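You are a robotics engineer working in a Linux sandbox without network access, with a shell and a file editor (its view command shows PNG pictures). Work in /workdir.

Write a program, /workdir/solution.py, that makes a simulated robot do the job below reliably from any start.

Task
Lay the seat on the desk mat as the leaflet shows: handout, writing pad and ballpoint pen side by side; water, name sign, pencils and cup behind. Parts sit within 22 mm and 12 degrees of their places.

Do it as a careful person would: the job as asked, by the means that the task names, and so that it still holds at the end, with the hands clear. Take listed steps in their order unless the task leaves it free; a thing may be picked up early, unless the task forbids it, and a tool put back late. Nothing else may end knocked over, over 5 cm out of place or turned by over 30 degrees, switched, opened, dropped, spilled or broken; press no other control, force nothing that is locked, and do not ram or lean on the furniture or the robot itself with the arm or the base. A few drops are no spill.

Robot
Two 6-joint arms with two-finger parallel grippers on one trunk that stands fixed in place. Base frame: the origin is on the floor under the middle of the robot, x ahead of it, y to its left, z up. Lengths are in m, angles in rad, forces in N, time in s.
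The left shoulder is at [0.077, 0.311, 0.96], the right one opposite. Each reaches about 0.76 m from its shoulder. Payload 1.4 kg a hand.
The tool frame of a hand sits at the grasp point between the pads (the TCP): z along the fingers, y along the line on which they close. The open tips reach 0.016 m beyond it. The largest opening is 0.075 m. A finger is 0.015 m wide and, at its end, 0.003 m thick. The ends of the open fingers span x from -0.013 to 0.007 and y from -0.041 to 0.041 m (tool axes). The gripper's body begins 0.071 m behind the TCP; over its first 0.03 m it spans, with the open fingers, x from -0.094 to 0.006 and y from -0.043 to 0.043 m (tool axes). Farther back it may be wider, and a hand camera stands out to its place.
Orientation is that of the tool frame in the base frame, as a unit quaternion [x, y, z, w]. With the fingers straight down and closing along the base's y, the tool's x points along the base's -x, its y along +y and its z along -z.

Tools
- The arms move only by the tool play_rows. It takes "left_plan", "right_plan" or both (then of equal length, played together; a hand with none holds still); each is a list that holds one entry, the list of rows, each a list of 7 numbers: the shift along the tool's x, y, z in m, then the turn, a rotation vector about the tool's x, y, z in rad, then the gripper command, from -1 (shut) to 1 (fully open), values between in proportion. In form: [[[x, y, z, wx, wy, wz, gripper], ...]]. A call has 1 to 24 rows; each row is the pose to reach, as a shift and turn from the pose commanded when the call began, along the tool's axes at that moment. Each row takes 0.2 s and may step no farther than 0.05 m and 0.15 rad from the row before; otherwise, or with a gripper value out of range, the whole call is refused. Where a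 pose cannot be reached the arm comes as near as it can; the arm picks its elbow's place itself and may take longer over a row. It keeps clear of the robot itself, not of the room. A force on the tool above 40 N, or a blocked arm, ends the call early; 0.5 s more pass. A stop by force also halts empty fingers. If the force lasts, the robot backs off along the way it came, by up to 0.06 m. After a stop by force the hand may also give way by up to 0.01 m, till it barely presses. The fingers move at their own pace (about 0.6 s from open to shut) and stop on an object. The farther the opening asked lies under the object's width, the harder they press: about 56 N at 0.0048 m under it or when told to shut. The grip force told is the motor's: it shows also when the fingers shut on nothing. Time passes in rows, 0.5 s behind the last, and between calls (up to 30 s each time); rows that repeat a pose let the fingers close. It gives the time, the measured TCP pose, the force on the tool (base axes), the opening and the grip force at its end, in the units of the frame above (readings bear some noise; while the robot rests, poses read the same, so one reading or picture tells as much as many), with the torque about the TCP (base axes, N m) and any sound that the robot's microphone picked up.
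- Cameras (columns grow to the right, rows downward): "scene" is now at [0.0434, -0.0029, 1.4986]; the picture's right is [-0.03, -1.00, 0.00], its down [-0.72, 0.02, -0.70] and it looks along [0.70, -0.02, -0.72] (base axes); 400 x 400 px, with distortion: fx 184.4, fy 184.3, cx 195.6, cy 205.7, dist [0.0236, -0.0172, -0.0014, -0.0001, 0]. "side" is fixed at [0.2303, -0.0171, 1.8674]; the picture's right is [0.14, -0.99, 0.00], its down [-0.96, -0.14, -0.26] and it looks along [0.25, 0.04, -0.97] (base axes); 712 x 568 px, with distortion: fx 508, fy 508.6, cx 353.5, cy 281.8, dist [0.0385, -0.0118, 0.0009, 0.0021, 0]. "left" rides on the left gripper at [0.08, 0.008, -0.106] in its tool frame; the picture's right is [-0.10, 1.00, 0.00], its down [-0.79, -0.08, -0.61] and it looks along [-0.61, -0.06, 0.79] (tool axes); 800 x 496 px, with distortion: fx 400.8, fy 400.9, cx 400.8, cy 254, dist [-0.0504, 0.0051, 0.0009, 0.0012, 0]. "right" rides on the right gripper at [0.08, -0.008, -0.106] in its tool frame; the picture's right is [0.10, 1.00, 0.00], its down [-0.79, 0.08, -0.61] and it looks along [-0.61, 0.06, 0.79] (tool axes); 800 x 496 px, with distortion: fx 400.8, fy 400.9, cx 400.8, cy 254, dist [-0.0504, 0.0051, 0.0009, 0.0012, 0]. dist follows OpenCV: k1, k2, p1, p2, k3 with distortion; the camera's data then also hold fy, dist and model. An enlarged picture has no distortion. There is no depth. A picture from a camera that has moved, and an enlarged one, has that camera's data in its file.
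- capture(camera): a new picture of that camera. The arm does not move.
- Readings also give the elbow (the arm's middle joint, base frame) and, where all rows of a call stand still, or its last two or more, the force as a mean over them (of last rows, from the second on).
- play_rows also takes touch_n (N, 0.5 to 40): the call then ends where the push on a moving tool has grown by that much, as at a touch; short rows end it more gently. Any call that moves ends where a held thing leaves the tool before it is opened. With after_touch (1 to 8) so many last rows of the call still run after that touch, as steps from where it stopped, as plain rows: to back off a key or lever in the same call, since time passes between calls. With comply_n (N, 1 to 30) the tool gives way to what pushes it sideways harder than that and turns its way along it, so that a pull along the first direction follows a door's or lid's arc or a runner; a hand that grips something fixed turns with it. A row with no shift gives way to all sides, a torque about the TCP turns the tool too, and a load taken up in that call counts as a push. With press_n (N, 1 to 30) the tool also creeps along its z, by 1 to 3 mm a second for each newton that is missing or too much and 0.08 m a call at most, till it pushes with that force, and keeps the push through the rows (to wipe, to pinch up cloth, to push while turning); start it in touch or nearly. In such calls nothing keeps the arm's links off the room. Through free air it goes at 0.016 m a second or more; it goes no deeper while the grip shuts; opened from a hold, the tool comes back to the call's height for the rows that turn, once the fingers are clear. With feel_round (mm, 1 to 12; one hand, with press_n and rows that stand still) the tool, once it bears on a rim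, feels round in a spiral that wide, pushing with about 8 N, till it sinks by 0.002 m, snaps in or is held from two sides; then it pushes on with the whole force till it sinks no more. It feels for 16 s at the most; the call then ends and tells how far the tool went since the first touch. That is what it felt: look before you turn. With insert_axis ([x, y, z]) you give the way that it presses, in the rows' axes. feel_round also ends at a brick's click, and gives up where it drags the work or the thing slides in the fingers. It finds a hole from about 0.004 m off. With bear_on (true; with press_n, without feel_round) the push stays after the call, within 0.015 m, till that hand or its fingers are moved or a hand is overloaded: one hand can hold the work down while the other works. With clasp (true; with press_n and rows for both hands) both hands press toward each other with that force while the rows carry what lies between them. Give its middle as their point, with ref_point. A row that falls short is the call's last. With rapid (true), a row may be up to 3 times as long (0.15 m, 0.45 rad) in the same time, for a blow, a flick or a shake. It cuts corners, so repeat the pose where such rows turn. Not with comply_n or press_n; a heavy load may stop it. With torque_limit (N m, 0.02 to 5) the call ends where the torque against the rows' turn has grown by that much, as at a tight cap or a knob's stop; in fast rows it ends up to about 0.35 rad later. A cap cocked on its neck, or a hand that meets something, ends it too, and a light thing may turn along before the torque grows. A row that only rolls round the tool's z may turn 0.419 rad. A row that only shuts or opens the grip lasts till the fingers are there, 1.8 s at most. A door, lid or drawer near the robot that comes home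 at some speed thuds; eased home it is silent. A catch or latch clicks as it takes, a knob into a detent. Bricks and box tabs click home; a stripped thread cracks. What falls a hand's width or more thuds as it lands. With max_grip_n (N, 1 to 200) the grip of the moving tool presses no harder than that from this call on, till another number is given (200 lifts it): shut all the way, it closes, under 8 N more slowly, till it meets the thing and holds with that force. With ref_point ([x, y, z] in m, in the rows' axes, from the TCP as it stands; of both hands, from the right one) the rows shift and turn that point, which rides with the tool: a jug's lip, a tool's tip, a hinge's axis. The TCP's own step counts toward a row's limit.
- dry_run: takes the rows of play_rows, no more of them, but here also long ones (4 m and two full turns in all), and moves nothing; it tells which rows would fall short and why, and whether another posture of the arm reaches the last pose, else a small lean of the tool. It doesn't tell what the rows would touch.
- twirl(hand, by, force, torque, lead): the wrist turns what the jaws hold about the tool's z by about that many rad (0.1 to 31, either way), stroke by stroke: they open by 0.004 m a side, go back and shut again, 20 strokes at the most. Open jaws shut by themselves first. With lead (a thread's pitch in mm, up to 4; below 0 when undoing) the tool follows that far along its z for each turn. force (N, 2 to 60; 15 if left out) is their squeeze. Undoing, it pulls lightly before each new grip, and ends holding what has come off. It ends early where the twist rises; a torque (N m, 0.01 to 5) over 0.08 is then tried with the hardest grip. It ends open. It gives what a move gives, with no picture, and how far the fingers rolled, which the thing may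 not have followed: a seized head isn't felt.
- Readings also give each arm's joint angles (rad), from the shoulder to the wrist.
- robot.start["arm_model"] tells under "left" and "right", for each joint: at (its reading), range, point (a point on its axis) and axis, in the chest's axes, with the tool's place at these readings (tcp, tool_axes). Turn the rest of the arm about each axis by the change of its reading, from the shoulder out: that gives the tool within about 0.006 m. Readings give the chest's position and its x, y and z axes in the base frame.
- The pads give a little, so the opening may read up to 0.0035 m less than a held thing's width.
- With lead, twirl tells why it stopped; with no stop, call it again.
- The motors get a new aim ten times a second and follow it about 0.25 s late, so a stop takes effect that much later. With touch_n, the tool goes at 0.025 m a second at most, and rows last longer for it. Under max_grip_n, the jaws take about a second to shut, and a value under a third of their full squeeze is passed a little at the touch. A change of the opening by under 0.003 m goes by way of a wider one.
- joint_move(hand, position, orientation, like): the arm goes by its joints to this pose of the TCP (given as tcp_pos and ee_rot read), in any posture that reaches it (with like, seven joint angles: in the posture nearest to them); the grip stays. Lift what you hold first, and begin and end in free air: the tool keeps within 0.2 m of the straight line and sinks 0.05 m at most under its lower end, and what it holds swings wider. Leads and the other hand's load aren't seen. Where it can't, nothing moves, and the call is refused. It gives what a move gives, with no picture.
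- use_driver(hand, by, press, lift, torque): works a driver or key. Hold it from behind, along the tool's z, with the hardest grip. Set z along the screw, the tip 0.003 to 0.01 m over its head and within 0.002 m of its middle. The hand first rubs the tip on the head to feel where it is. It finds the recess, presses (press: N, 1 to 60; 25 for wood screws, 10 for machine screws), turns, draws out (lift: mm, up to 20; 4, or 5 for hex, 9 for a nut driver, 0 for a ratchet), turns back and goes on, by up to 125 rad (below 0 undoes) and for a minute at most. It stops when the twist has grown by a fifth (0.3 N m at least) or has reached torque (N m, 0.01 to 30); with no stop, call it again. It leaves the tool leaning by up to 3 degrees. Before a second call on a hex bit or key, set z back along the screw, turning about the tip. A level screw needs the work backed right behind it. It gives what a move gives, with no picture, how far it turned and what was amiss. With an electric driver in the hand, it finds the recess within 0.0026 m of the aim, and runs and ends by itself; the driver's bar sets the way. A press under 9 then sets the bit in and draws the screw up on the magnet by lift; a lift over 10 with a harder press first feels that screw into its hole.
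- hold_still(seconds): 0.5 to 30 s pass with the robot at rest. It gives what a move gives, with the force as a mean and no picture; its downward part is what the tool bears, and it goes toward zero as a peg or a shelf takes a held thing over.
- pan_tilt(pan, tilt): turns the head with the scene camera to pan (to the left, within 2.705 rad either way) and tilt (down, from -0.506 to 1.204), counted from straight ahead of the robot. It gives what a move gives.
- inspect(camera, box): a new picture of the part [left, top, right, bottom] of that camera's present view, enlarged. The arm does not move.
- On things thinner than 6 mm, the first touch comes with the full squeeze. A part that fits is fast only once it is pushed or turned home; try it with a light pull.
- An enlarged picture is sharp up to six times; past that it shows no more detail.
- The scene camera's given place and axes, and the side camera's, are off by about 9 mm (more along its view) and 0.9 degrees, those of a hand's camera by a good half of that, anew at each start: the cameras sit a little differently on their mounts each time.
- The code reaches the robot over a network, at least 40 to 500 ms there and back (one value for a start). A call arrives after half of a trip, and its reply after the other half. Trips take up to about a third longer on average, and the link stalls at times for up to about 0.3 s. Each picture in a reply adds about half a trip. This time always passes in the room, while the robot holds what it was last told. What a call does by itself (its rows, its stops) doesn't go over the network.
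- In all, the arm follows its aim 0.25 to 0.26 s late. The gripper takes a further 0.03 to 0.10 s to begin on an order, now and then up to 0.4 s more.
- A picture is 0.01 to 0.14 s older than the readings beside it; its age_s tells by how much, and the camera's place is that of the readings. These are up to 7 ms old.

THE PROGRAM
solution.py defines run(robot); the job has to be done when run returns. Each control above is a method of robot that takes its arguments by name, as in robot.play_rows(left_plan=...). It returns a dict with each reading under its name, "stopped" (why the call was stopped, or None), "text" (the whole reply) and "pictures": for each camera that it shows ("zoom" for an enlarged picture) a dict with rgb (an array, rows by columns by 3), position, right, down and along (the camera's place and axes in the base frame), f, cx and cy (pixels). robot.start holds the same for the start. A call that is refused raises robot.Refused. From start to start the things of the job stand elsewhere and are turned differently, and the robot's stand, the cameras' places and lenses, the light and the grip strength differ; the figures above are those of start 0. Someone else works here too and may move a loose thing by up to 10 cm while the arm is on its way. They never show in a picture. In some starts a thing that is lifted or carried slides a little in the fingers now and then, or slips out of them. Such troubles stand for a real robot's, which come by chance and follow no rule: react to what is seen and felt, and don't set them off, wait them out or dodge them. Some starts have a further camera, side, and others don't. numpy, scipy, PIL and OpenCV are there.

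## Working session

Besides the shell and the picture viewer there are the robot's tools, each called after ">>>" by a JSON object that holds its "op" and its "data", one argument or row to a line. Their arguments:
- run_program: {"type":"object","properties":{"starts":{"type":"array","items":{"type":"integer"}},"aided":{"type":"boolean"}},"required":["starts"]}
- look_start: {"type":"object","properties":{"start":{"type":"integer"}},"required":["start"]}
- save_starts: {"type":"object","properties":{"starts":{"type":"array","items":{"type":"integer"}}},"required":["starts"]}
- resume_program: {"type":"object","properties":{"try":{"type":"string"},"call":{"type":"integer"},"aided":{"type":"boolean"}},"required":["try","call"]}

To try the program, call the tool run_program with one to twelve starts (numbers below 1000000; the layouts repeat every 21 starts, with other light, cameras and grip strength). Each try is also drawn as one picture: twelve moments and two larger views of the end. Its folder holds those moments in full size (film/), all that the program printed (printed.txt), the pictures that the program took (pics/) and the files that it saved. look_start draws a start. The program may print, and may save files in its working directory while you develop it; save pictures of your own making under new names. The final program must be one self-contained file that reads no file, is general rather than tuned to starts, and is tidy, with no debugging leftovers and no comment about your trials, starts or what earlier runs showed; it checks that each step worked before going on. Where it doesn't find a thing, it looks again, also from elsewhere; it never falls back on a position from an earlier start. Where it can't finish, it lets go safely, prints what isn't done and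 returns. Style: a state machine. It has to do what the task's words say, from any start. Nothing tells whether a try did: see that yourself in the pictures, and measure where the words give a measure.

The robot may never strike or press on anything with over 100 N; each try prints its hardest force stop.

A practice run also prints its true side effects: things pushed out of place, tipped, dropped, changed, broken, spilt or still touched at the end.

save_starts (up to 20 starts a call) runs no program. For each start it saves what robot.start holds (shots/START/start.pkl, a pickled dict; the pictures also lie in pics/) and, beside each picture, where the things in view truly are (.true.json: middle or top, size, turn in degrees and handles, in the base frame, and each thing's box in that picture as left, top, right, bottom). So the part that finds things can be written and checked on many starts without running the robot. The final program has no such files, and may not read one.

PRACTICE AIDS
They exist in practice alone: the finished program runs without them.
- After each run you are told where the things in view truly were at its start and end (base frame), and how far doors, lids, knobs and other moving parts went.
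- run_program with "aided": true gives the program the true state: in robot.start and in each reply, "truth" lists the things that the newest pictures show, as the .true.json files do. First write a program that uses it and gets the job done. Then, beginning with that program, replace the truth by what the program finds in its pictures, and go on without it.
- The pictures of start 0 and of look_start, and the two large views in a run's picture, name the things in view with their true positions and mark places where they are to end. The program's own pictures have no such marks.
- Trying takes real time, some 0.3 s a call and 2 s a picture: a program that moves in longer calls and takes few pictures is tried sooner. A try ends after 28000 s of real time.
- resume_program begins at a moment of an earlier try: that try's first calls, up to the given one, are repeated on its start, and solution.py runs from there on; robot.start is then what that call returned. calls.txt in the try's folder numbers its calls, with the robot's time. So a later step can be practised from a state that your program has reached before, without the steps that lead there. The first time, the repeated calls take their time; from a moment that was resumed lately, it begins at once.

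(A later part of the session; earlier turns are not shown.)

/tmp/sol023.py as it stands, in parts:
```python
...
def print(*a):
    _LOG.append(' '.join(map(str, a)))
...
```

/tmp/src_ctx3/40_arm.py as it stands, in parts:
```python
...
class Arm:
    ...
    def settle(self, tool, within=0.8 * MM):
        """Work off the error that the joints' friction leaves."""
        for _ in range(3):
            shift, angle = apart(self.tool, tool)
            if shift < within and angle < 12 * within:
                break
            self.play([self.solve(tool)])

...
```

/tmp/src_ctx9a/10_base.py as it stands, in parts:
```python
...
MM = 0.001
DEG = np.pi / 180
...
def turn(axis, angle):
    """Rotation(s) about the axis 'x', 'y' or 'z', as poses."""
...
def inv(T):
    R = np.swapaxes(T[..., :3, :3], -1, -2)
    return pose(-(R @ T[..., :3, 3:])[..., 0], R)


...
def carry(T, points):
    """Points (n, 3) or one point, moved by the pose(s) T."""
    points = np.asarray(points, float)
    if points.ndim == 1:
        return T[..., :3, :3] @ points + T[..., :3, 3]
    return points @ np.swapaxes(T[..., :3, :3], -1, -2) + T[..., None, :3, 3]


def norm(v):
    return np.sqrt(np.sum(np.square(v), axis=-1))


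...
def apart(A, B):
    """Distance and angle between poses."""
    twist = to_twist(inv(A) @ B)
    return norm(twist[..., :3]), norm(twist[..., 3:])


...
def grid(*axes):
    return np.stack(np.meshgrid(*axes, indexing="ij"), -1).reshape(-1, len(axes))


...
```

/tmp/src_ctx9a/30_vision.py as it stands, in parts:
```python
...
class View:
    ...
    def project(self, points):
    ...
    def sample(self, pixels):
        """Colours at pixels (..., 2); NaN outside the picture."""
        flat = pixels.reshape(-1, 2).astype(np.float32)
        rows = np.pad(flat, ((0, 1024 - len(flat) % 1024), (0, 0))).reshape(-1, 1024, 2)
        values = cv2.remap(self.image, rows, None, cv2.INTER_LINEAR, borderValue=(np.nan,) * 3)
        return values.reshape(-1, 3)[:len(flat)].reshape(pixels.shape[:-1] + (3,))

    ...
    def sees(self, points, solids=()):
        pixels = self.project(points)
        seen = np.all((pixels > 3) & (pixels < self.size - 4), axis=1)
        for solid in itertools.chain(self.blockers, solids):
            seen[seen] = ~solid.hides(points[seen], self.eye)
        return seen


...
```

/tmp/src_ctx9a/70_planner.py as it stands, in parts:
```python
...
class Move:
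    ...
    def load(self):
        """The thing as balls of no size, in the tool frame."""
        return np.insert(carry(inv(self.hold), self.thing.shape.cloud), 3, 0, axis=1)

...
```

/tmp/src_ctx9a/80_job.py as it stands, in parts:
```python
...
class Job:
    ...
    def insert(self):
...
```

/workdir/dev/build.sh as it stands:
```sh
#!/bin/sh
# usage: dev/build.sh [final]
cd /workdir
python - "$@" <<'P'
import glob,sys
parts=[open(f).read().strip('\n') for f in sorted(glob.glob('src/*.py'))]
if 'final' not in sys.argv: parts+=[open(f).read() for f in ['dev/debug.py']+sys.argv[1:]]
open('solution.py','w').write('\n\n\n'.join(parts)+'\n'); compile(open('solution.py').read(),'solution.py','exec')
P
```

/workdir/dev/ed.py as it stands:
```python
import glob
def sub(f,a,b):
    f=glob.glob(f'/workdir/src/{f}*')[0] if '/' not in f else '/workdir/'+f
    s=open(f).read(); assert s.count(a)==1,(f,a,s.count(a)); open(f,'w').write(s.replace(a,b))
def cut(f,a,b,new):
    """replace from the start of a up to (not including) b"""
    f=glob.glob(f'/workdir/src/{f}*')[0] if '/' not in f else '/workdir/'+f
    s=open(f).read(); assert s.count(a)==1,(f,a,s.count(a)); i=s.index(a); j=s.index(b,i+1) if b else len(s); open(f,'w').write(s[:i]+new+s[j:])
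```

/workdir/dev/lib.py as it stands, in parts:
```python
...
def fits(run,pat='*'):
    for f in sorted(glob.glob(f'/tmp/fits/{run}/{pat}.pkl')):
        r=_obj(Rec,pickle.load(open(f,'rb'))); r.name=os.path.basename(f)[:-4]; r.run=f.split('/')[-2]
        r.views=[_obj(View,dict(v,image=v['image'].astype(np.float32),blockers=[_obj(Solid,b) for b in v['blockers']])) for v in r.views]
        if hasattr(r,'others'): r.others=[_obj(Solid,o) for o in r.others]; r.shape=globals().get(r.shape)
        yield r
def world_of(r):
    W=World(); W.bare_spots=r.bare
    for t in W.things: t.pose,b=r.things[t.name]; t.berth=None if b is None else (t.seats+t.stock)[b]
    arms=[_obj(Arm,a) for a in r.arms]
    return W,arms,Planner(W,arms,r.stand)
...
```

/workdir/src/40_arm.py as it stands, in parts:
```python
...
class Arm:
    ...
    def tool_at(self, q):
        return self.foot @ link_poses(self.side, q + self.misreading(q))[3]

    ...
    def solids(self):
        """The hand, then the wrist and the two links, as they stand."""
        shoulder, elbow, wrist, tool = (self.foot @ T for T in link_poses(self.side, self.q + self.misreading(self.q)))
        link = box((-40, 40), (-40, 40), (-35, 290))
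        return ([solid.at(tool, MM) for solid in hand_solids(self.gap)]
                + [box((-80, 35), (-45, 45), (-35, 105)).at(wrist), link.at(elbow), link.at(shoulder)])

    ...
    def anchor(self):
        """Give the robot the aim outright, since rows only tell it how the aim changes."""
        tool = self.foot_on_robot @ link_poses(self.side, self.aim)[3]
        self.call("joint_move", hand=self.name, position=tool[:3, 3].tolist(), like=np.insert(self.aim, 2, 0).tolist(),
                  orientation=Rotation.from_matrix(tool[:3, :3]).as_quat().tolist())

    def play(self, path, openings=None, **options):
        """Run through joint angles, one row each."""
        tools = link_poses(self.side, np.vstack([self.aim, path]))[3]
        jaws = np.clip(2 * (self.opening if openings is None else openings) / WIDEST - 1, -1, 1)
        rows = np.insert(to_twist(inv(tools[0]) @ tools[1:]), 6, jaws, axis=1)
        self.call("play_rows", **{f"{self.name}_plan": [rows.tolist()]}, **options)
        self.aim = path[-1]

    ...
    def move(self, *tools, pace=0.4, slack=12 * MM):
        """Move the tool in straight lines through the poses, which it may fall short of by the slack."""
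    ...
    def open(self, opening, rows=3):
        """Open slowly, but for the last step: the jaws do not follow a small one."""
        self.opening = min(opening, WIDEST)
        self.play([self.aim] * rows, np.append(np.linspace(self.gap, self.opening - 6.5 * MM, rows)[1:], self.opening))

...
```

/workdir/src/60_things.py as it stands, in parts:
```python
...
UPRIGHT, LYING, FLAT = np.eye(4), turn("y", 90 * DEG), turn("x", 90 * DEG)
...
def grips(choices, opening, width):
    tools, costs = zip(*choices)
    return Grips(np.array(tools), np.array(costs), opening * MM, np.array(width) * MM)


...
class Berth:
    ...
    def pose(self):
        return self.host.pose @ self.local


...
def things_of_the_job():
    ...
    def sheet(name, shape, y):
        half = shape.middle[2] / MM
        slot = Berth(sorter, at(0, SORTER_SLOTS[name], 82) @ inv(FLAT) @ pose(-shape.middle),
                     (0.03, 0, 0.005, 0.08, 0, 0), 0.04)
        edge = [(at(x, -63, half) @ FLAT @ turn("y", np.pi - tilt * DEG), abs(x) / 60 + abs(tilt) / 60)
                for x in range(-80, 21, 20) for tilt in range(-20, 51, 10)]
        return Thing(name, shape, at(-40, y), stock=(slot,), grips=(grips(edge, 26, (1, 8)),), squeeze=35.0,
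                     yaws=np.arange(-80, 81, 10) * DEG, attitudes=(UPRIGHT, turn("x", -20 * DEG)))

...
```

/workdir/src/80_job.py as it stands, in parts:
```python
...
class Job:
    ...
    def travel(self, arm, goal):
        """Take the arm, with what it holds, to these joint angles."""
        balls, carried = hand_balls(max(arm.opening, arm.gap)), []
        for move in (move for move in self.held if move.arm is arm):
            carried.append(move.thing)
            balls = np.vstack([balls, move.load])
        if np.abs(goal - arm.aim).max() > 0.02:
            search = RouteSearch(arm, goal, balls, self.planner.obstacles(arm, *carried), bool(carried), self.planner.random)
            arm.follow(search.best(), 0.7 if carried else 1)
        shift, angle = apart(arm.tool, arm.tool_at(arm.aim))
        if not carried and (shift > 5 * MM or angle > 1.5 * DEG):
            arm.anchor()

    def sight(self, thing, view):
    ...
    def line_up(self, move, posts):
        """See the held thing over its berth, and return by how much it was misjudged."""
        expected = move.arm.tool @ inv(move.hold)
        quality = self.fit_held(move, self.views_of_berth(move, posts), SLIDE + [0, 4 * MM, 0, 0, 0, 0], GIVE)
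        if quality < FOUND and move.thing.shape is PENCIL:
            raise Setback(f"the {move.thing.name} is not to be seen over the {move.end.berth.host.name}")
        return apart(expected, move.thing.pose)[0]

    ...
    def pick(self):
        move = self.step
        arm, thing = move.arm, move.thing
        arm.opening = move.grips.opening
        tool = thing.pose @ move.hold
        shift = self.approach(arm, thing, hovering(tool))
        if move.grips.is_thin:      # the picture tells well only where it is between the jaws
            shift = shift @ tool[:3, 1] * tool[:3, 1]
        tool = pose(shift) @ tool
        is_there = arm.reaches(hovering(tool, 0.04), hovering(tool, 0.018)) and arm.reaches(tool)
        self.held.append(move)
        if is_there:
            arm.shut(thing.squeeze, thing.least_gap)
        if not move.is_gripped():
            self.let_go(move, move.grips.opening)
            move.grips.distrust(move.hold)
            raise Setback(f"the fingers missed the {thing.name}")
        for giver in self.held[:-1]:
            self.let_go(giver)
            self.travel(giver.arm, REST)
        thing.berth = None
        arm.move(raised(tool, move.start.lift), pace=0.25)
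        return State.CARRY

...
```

```bash
cd /workdir && cat > dev/g10.py <<'E'
"""drift of the measured tool from the integrated rows"""
import glob,pickle,sys,numpy as np
from scipy.spatial.transform import Rotation as Ro
for d in sorted(sum((glob.glob('runs/'+p+'*') for p in sys.argv[1:]),[])):
  R=pickle.load(open(d+'/record.pkl','rb'))
  for h in('left','right'):
    p=None; E=[]
    for i,(n,k,r) in enumerate(R):
        if n=='joint_move' and k['hand']==h: p,Q=np.array(k['position']),Ro.from_quat(k['orientation']); E.append((i,None))
        elif h+'_plan' in k and p is not None:
            row=k[h+'_plan'][0][-1]; p=p+Q.apply(row[:3]); Q=Q*Ro.from_rotvec(row[3:6])
            if r['stopped']: p,Q=np.array(r[h+'_tcp_pos']),Ro.from_quat(r[h+'_ee_rot'])
            E.append((i,(r[h+'_tcp_pos']-p)*1e3,r['stopped'] and 'S' or '',r['text']))
    out=[]; cur=np.zeros(3)
    for j,e in enumerate(E):
        if e[1] is None: out.append(f'A{e[0]}'); cur=np.zeros(3); continue
        w=[x[1] for x in E[j:j+5]]
        if len(w)==5 and all(x is not None for x in w):
            m=np.median(w,0)
            if np.linalg.norm((m-cur)*[1,1,.5])>2.0 and np.linalg.norm((e[1]-m)*[1,1,.5])<1.2: out.append(f'#{e[0]}{e[2]}{m.round(1).tolist()}'); cur=m
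    if len(out)>1: print(d[5:],h,*out)
E
python dev/g10.py 023 026 032 | cut -c1-260
```

```text
023_start168 right A4 #369[-3.6, 0.4, -5.4] #375[-0.2, -0.2, -0.9]
023_start169 left A2 A374 A508
023_start169 right A4 A376 #555[-0.4, 1.6, 2.5] #560[-0.1, -0.2, -0.1]
023_start170 right A4 #554[1.8, 0.8, 2.8]
023_start171 left A2 A183 A532 A557
023_start171 right A4 A184 A534 A559
023_start172 left A2 A463
023_start172 right A4 #290[-3.2, -0.1, -3.2] #295[0.3, 0.0, 0.5] A465
023_start173 right A4 #352[-2.4, -0.9, -5.9] #359[0.3, -0.2, 0.4]
023_start174 right A4 #207[-2.3, -0.9, -1.7] #214[0.3, -0.5, -0.0]
023_start175 left A2 A359
023_start175 right A4 A361
026_start178 left A2 #191[1.9, 2.0, 0.0] #205[0.2, 0.6, 1.1]
026_start180 left A2 #322[-3.2, 0.1, -3.1] #328[-0.4, -0.1, -0.3]
026_start180 right A4 #292[-1.2, -0.1, -5.1] #299[0.5, 0.0, -0.9]
026_start181 right A4 #556[-2.1, -0.4, 1.0] #563S[0.2, -0.1, 0.1]
026_start182 right A4 #182[-3.8, -1.0, -4.1] #188[0.4, -0.3, 0.1]
026_start183 left A2 A190 A208 A344
026_start183 right A4 A191 A210 #294[-1.2, 0.6, 3.0] #322[0.5, 0.4, -0.1] A346
026_start184 left A2 A106
026_start184 right A4 A107
026_start185 left A2 A133
026_start185 right A4 A134
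026_start187 right A4 #284[1.2, 1.4, 2.2] #301[-1.3, 2.7, 2.6] #336[1.2, 2.5, 2.9] A362
026_start190 left A2 A514
026_start190 right A4 #424[-0.4, 1.9, -0.6] #429[-2.4, 3.1, 0.6] A516
032_start191 left A2 A182 A275 A467
032_start191 right A4 A184 A276 A469
032_start192 left A2 #195[-1.2, 1.6, 0.9] #254[0.8, 0.5, 1.7] #309[-0.7, 0.8, -1.0] A433
032_start192 right A4 #485[-1.5, 1.0, 1.7] #507[-0.8, -0.8, 0.4] A569
032_start193 left A2 A486
032_start193 right A4 A488
032_start194 right A4 #397[-2.1, -0.1, -6.1] #405[-0.2, 0.0, -0.5]
032_start195 left A2 A660
032_start195 right A4 #218[-2.6, -0.7, -3.3] #225[0.5, -0.2, 0.3] #453[2.6, -0.6, 1.0] #544[0.9, 1.0, 0.7] #566[2.9, -1.1, 2.8] A662
032_start197 left A2 #511[0.8, -1.1, 3.2] A534
032_start197 right A4 A535
032_start198 left A2 #179[-1.6, -1.7, -0.3] #186[-1.0, 0.4, 0.7]
032_start198 right A4 #152[-1.5, -1.3, 1.3] #160[-0.7, -0.4, -2.1] #319[-0.4, 1.0, 1.2] #371[-1.5, -0.2, -1.5] #379[0.3, -1.6, -0.2] #382[-0.5, 0.5, 1.1] #515[-1.5, -1.6, 0.5] #541[0.2, -0.6, 1.4] #560[-0.7, 0.0, -1.9]
032_start200 right A4 #297[-1.7, 1.0, -1.0] #306[-0.9, -0.7, 0.9] #518[0.7, 0.5, 0.0]
032_start202 left A2 A322 A523
032_start202 right A4 A324 #517[-1.8, 0.2, 2.9]
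```

```bash
cd /workdir && python - <<'E'
import sys; sys.path.insert(0,'dev')
from ed import *
sub('40','''    def play(self, path,''','''    def settle(self):
        """Anchor the arm if its tool, in free air and with no heavy load, has drifted from the aim."""
        shift, angle = apart(self.tool, self.tool_at(self.aim))
        if shift > 2.5 * MM or angle > 1.5 * DEG:
            with suppress(Setback):
                self.anchor()

    def play(self, path,''')
sub('80','''        shift, angle = apart(arm.tool, arm.tool_at(arm.aim))
        if not carried and (shift > 5 * MM or angle > 1.5 * DEG):
            arm.anchor()
''','''        if not carried:
            arm.settle()
''')
sub('80','''        expected = move.arm.tool @ inv(move.hold)
''','''        if move.grips.is_thin:
            move.arm.settle()
        expected = move.arm.tool @ inv(move.hold)
''')
E
sed -n 1,75p src/30_vision.py; cat dev/s4.py; ls /tmp/fits/026_start183 | grep -i -E "surv" | tr '\n' ' '; ls /tmp/fits/025_start218 /tmp/fits/025_start225| grep -i surv | tr '\n' ' '
```

```text
# ---------------------------------------------------------------- fitting shapes to pictures

TABLE_GREY = 150.0
BLACK_LEVEL = 12.0


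def colour_match(pixels, colours):
    """How well (0 to 1) pixels of a View lie within the ranges of these colour numbers."""
    red, green, blue = np.moveaxis(pixels, -1, 0)
    ranges = COLOUR_RANGES[colours]
    miss = 0
    for k, (value, soft) in enumerate((((red + green + blue) / 3, 0.25), (red - green, 0.06), (blue - green, 0.06))):
        miss = np.maximum(miss, np.maximum(ranges[..., k, 0] - value, value - ranges[..., k, 1]) / soft)
    return np.nan_to_num(np.clip(1 - miss, 0, 1))


class View:
    """A picture with its camera's pose in the world; pixels are logarithms of the colour over the table's."""

    def __init__(self, picture, camera, table_colour=TABLE_GREY, blockers=()):
        balanced = picture["rgb"] * np.float32(TABLE_GREY / table_colour)
        self.image = np.log((balanced + BLACK_LEVEL) / (TABLE_GREY + BLACK_LEVEL)).astype(np.float32)
        self.camera, self.blockers = camera, list(blockers)
        self.focal = np.array([picture["f"], picture.get("fy", picture["f"])])
        self.centre = np.array([picture["cx"], picture["cy"]]) - 0.5
        self.dist = np.array(picture.get("dist", np.zeros(5)), float)
        self.size = np.array(self.image.shape[1::-1])

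    @property
    def eye(self):
        return self.camera[:3, 3]

    def project(self, points):
        local = (points - self.eye) @ self.camera[:3, :3]
        depth = np.maximum(local[..., 2], 1e-3)
        x, y = local[..., 0] / depth, local[..., 1] / depth
        if self.dist.any():
            k1, k2, p1, p2, k3 = self.dist
            x, y = np.clip(x, -4, 4), np.clip(y, -4, 4)
            r = np.minimum(x * x + y * y, 2.5)
            scale = 1 + r * (k1 + r * (k2 + r * k3))
            x, y = (x * scale + 2 * p1 * x * y + p2 * (r + 2 * x * x),
                    y * scale + 2 * p2 * x * y + p1 * (r + 2 * y * y))
        return np.stack([x, y], -1) * self.focal + self.centre

    def sample(self, pixels):
        """Colours at pixels (..., 2); NaN outside the picture."""
        flat = pixels.reshape(-1, 2).astype(np.float32)
        rows = np.pad(flat, ((0, 1024 - len(flat) % 1024), (0, 0))).reshape(-1, 1024, 2)
        values = cv2.remap(self.image, rows, None, cv2.INTER_LINEAR, borderValue=(np.nan,) * 3)
        return values.reshape(-1, 3)[:len(flat)].reshape(pixels.shape[:-1] + (3,))

    def without(self, solids):
        """The view with these solids painted out."""
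        covered = np.zeros(self.image.shape[:2], np.uint8)
        for solid in solids:
            corners = np.clip(self.project(solid.corners), -5000, 5000).astype(np.int32)
            cv2.fillConvexPoly(covered, cv2.convexHull(corners), 1)
        view = copy.copy(self)
        view.image = np.where(covered[..., None], np.float32(np.nan), self.image)
        return view

    def sees(self, points, solids=()):
        pixels = self.project(points)
        seen = np.all((pixels > 3) & (pixels < self.size - 4), axis=1)
        for solid in itertools.chain(self.blockers, solids):
            seen[seen] = ~solid.hides(points[seen], self.eye)
        return seen


class Outline:
    """The edge points of a shape that a view shows, and the picture's edges across them."""

    def __init__(self, shape, T, view, others):
        to_eye = carry(inv(T), view.eye) - shape.edge
"""s4.py RUN/call/part ...: only find that part anew"""
from lib import *
ims=[]; S=int(os.environ.get('S',300))
for a in sys.argv[1:]:
  run,pat,k=a.split('/')
  for r in fits('*'+run,pat+'*survey'):
    t0=time.process_time(); W,arms,P=world_of(r); h=W.parts[int(k)]; q=W.find(h,r.views[0])
    print(a,h.name,(to_twist(h.pose)*[1e3,1e3,1e3,57,57,57]).round(),bool(h.berth),'q%.2f'%q,'low %.0f'%(carry(h.pose,h.shape.corners)[:,2].min()*1e3),'%.0fs'%(time.process_time()-t0),flush=True)
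    ims.append(label(show(r.views[0],[(h.shape,h.pose,W.solids(h))],S,int(os.environ.get('PAD',25))),a))
sheet(ims,n=min(len(ims),1500//S))
0022_001_survey.pkl 0095_004_survey.pkl 0127_008_survey.pkl 0153_012_survey.pkl 0179_016_survey.pkl 0203_019_survey.pkl 0222_026_survey.pkl 0244_029_survey.pkl 0267_080_survey.pkl 0289_087_survey.pkl 0311_138_survey.pkl 0333_189_survey.pkl 0358_192_survey.pkl 0379_247_survey.pkl 0401_302_survey.pkl 0428_358_survey.pkl 0455_366_survey.pkl 0484_378_survey.pkl 0511_386_survey.pkl 0537_394_survey.pkl 0581_419_survey.pkl 0625_444_survey.pkl 0651_452_survey.pkl 0677_460_survey.pkl 0716_476_survey.pkl 0026_001_survey.pkl 0098_004_survey.pkl 0126_007_survey.pkl 0155_011_survey.pkl 0183_014_survey.pkl 0211_018_survey.pkl 0238_021_survey.pkl 0254_178_survey.pkl 0266_283_survey.pkl 0295_391_survey.pkl 0026_001_survey.pkl 0101_004_survey.pkl 0135_007_survey.pkl 0164_011_survey.pkl 0191_014_survey.pkl 0219_017_survey.pkl 0247_021_survey.pkl 0274_024_survey.pkl 0309_287_survey.pkl 0332_394_survey.pkl 0355_401_survey.pkl 0375_408_survey.pkl 0399_463_survey.pkl 0423_470_survey.pkl 0447_477_survey.pkl 0459_482_survey.pkl 0471_487_survey.pkl 0483_492_survey.pkl 
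```

```bash
cd /workdir && sed -n 330,430p src/70_planner.py; grep -n -A22 "^def fit_freely" src/30_vision.py
```

```text
            gaps = np.min([gaps_to(loose, arm, tools, opening) for tools in stations], 0)
            table.append(costs + np.max(cost, 0) + blocking_cost(gaps))
            blocked.append(gaps < IN_THE_WAY)
        side, k = np.unravel_index(np.argmin(table), np.shape(table))
        if np.isinf(table[side][k]):
            return None
        return Push(thing, self.arms[side], opening, starts[k], ends[k], list(itertools.compress(loose, blocked[side][k])))

    def squaring_push(self, foot, loose):
        """Both open fingertips push the foot, with the plate in it, forward and square."""
        slack = 0.045 * abs(np.tan(yaw_of(foot.pose) - yaw_of(foot.place)))
        face = foot.pose[:3, 3] * [1, 1, 0] - [FOOT.corners[:, 1].max(), 0, 0]
        way, aside, _ = (foot.place - foot.pose)[:3, 3]
        way = np.clip(1.5 * slack, way, way + 7 * MM)
        if way + slack < 5 * MM:
            return None
        aside = np.clip(aside, -0.35 * abs(way), 0.35 * abs(way))
        choices = []
        for low, tilt, short in itertools.product((3, 5.5, 8), range(38, 57, 2), (0, 3, 6)):
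            tool = pose(face) @ grip(-10, MAT_TOP + low, 0, tilt)
            choices.append((pose((-slack - 5 * MM, 0, 0)) @ tool, pose((way - short * MM, aside, 0)) @ tool, low / 4 + short / 3))
        return self.best_push(foot, loose, WIDEST, choices)

    def turning_push(self, thing, loose):
        """Shut fingers sweep round the near end of a long thing that lies too far and too crosswise for any grip."""
        if thing.shape not in (FOOT, BLOCK, PEN, PENCIL) or thing.berth:
            return None
        size = np.ptp(thing.shape.corners, axis=0)
        corners = carry(thing.pose, thing.shape.corners)
        choices = []
        for half_turn, skew in itertools.product(HALF_TURNS, np.r_[-60:-15:5, 20:65:5] * DEG):
            side, frame = np.sign(skew), turn("z", yaw_of(thing.pose, size.argmax()) + half_turn + skew)
            corner = corners[np.argmax(side * corners @ frame[:3, 1])] * [1, 1, 0]
            chord = carry(frame @ turn("z", -skew / 2), (0, -side * (0.012 + 0.6 * size.max() * abs(skew)), 0))
            floor = self.world.heights(corner + np.outer([-0.3, 0, 0.5, 1], chord)).max()
            for lean, tilt in itertools.product((0, 8, 16), range(20, 61, 4)):
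                start = (pose(corner + floor * UP) @ frame @ at(0, 10 * side, 0)
                         @ leaning(np.eye(4), size.min() * UP, side * lean * DEG) @ grip(2, 1.5 + size.min() / MM / 6, 0, tilt))
                choices.append((start, pose(chord) @ start, 4 * abs(abs(skew) - 35 * DEG) + lean / 16))
        return self.best_push(thing, loose, 0.0, choices)

    def sliding_push(self, sheet, loose):
        """Shut fingers on its edge slide a sheet that lies flat, and so cannot be taken, toward its place."""
        count, step, half = 1500, 5 * MM, sheet.shape.corners.max(0) * [1, 1, 0]
        sides = turn("z", self.random.integers(4, size=count) * np.pi / 2)
        inward, along = sides[:, :3, 0], sides[:, :3, 1]
        contacts = half * (along * self.random.uniform(-0.8, 0.8, (count, 1)) - inward)
        ways = unit((sheet.pose @ sides @ turn("z", self.random.uniform(-0.6, 0.6, count)))[:, :3, 0] * [1, 1, 0])
        T, holds, poses, misses = np.tile(sheet.pose, (count, 1, 1)), True, [], []
        for _ in range(24):
            levers, normals = (np.einsum("nij,nj->ni", T[:, :3, :3], vectors) for vectors in (contacts, inward))
            spins = np.cross(levers, ways) / (0.29 * half @ half + norm(levers)[:, None] ** 2)
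            drifts = ways - np.cross(spins, levers)
            holds &= np.sum(unit(drifts) * normals, 1) > np.cos(0.4)
            T = pose(step * drifts) @ T @ turn("z", step * spins[:, 2])
            poses.append(T)
            misses.append(np.where(holds, norm(carry(T, sheet.shape.corners) - carry(sheet.place, sheet.shape.corners)).mean(1), np.inf))
        others = [solid for solid in self.world.solids(sheet) + KEEP_OUT if clearance(carry(sheet.pose, sheet.shape.edge), 0, [solid]) > 0]
        choices = []
        for k in np.argsort(np.min(misses, 0))[np.r_[:30, 30:400:10]]:
            steps, contact = np.argmin(np.array(misses)[:, k]), carry(sheet.pose, contacts[k])
            path = contact * [1, 1, 0] + np.outer(np.linspace(-12 * MM, (steps + 0.5) * step, 8), ways[k])
            floors = self.world.heights(path, sheet)
            lowest = max(floors.max(), self.world.heights(sheet.middle[None], sheet)[0]) / MM + 3 * (floors.max() > floors[0])
            lows = np.unique(np.maximum(lowest, contact[2] / MM - np.array([50, 12, 6, 1])))
            if path[0, 0] > TABLE.low[0] + 0.02 and clearance(carry(poses[steps][k], sheet.shape.edge), 0, others) > 0:
                for low, heading, tilt in itertools.product(lows, range(-90, 91, 30), (0, 20, 40)):
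                    tool = grip(0, low, heading, tilt)
                    choices.append((pose(path[0]) @ tool, pose(path[-1]) @ tool,
                                    misses[steps][k] / 0.008 + np.ptp(floors) / 0.002 + tilt / 40 + (low - lowest) / 10))
        return self.best_push(sheet, loose, 0.0, choices)

    # ---- where to look from

    def viewpoints(self, arm, target, distances, lowest, off_centre):
        """Joint angles in free air from which the hand's camera looks at the target, and the camera's places."""
        count = 4000
        tools = (pose(target) @ turn("z", self.random.uniform(-2.2, 2.2, count))
                 @ turn("y", np.pi - self.random.uniform(0.1, 1.15, count))
                 @ pose(-np.outer(self.random.uniform(*distances, count), UP)) @ turn("z", self.random.uniform(-0.8, 0.8, count))
                 @ turn("y", np.arccos(arm.mount[2, 2]) - off_centre) @ pose(-arm.mount[:3, 3]))
        q = arm.solve_roughly(tools)
        q = q[(joint_room(q) > 0.12) & (q[:, 1] > -0.6)]
        centres, radii = arm.balls(q, hand_balls(WIDEST))
        q = q[(clearance(centres, radii, self.obstacles(arm), 0.05) > 0.04) & ((centres[..., 2] - radii).min(1) > lowest)]
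        return q, carry(arm.tool_at(q), arm.mount[:3, 3])

    def watching_posts(self, arm, thing, berth):
        """Two postures, at right angles if that can be, from which the arm sees the thing go into the berth."""
        mouth = carry(berth.pose, berth.depth * UP)
        q, eyes = self.viewpoints(arm, mouth, (0.2, 0.45), 0.03, 19 * DEG)
        points = mouth + grid([-0.008, 0.008], [-0.008, 0, 0.008], [0.002, 0.04])
        solids = [solid.at(np.eye(4), 3 * MM) for solid in self.obstacles(arm, thing, berth.host)]
        hidden = np.mean([np.any([solid.hides(eyes, point) for solid in solids], 0) for point in points], 0)
        sight = eyes - mouth
        bearing = np.arctan2(sight[:, 1], -sight[:, 0])
        cost = 5 * hidden + norm(sight) + 2 * np.abs(unit(sight)[:, 2] - 0.6)
        if not len(q):
            return []
        pairs = cost + cost[:, None] - 3 * np.sqrt(np.abs(np.sin(bearing - bearing[:, None])))
        return list(q[np.unique(np.unravel_index(pairs.argmin(), pairs.shape))])
214:def fit_freely(shape, T, view, others):
215-    """Fit a large shape that may be raised and tilted: by turns in depth and across the view."""
216-    for search in [(0, 0, 0.04, 0.15, 0.15, 0), (0.008, 0.008, 0, 0, 0, 0.08)] * 2:
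217-        middle = carry(T, shape.middle)
218-        frame = pose(middle, Rotation.align_vectors(view.eye - middle, UP)[0].as_matrix())
219-        fit = fit_shape(shape, T, [view], others, frame, search, np.repeat([0.01, 0.1], 3))
220-        T = fit.pose
221-    return fit
222-
223-
224-def fit_in_hand(shape, T, views, others, tool, search, sigma):
225-    """Fit a held shape. It may have slid or swung between the fingers, but it takes a clearly better fit to say so."""
226-    best = fit_shape(shape, T, views, others, tool, np.zeros(6), sigma)
227-    for swing in (0, -0.35, 0.35, -0.7, 0.7):
228-        fit = fit_shape(shape, tool @ turn("y", swing) @ inv(tool) @ T, views, others, tool, search, sigma)
229-        if fit.merit > best.merit + (0.03 if len(views) > 1 else 0.07) and (fit.quality > SURE or not swing):
230-            best = fit
231-        if best.quality > FOUND:
232-            break
233-    if shape is PENCIL:     # only its end tells where it is along its length
234-        for slid in best.pose @ pose(np.outer([0, -0.01, 0.01, -0.02, -0.03], UP)):
235-            fit = fit_shape(shape, slid, views, others, slid, (0, 0, 0.006, 0, 0, 0), sigma)
236-            if fit.merit > best.merit + 0.04:
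```

```bash
cd /workdir && python - <<'E'
import sys; sys.path.insert(0,'dev')
from ed import *
sub('60','''attitudes=(UPRIGHT, turn("x", -20 * DEG)))''','''attitudes=(UPRIGHT, turn("x", -20 * DEG), turn("x", -42 * DEG)))''')
E
sh dev/build.sh; export OMP_NUM_THREADS=1; cat > dev/v5.py <<'E'
from lib import *
for run,pat in [a.split('/') for a in sys.argv[1:]]:
  o=''
  for r in fits('*'+run,pat+'*survey'):
    W,arms,P=world_of(r); v=r.views[0]
    for h in W.parts[:2]:
      if h.pose is not None and not h.berth and h.pose[2,2]>.99:
        pts=carry(h.pose,grid(np.linspace(.02,.097,30),np.linspace(-.05,.05,30),[.005])); pts=pts[v.sees(pts,W.solids(h))]
        c=v.sample(v.project(pts))
        o+='%s%.2f '%(h.name[0],np.ptp(np.nanpercentile(c[:,0]-c[:,2],[5,95]))+0*1) +'/%.2f '%np.ptp(np.nanpercentile(c[:,1],[5,95])) if len(pts) else ''
  print(run,o)
E
python dev/v5.py 026_start183/ 020_start150/0[345] 019_start141/0[34] 018_start132/0[34] 016_start96/0[34] > /tmp/a.txt 2>&1 & S=370 python dev/s4.py 218/0238/0 225/0274/0 225/0309/0 225/0332/0; wait; cat /tmp/a.txt
```

```text
218/0238/0 handout [110. 416.  52. -38. -20.  52.] False q0.61 low 3 7s
225/0274/0 handout [162. 401.  53. -39.  20. -52.] False q0.61 low 3 7s
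225/0309/0 handout [ -39. -246.    3.    0.    0.    5.] False q0.63 low 3 6s
225/0332/0 handout [ -94. -215.    8.  -16.   -6.    4.] False q0.85 low -22 0s
026_start183 h0.01 /0.04 h0.20 /1.00 h0.20 /1.04 h0.19 /0.90 h0.21 /0.89 h0.01 /0.09 h0.01 /0.09 h0.01 /0.09 p0.04 /0.12 h0.01 /0.09 p0.75 /1.17 h0.01 /0.09 p0.69 /1.25 h0.01 /0.09 p0.70 /1.26 h0.01 /0.10 p0.69 /1.26 h0.01 /0.11 p0.70 /1.26 h0.01 /0.11 p0.67 /1.33 h0.01 /0.11 p0.67 /1.34 h0.01 /0.09 p0.67 /1.35 h0.79 /0.83 p0.67 /1.35 h0.01 /0.09 p0.66 /1.33 h0.01 /0.09 p0.65 /1.27 
020_start150 h0.43 /0.75 p0.98 /1.23 h0.43 /0.75 p0.90 /1.24 h0.42 /0.76 p0.87 /1.27 h0.42 /0.76 p0.95 /1.49 h0.43 /0.76 p0.83 /1.53 h0.43 /0.76 p0.84 /1.54 h0.43 /0.76 p0.68 /1.51 h1.22 /1.24 p0.68 /1.50 h0.29 /1.05 p0.68 /1.51 h0.29 /1.06 p0.68 /1.51 
019_start141 h0.63 /0.81 p0.59 /1.28 h0.63 /0.80 p0.59 /1.28 h0.61 /0.80 p0.58 /1.30 h0.61 /0.81 p0.59 /1.31 h0.62 /0.81 p0.61 /1.35 
018_start132 h0.52 /0.94 p0.72 /1.27 h0.51 /0.93 p0.73 /1.27 h0.63 /1.67 p0.74 /1.28 h0.50 /0.98 p0.74 /1.27 h0.57 /0.95 p0.71 /1.27 h0.55 /0.94 p0.73 /1.27 h0.55 /0.94 p0.74 /1.27 h0.54 /0.94 p0.74 /1.28 
016_start96 h0.42 /0.75 p0.80 /1.36 h0.43 /0.75 p0.79 /1.36 h0.43 /0.75 p0.79 /1.35 h0.43 /0.75 p0.80 /1.35 h0.43 /0.75 p0.78 /1.42 h0.43 /0.75 p0.78 /1.45 
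```

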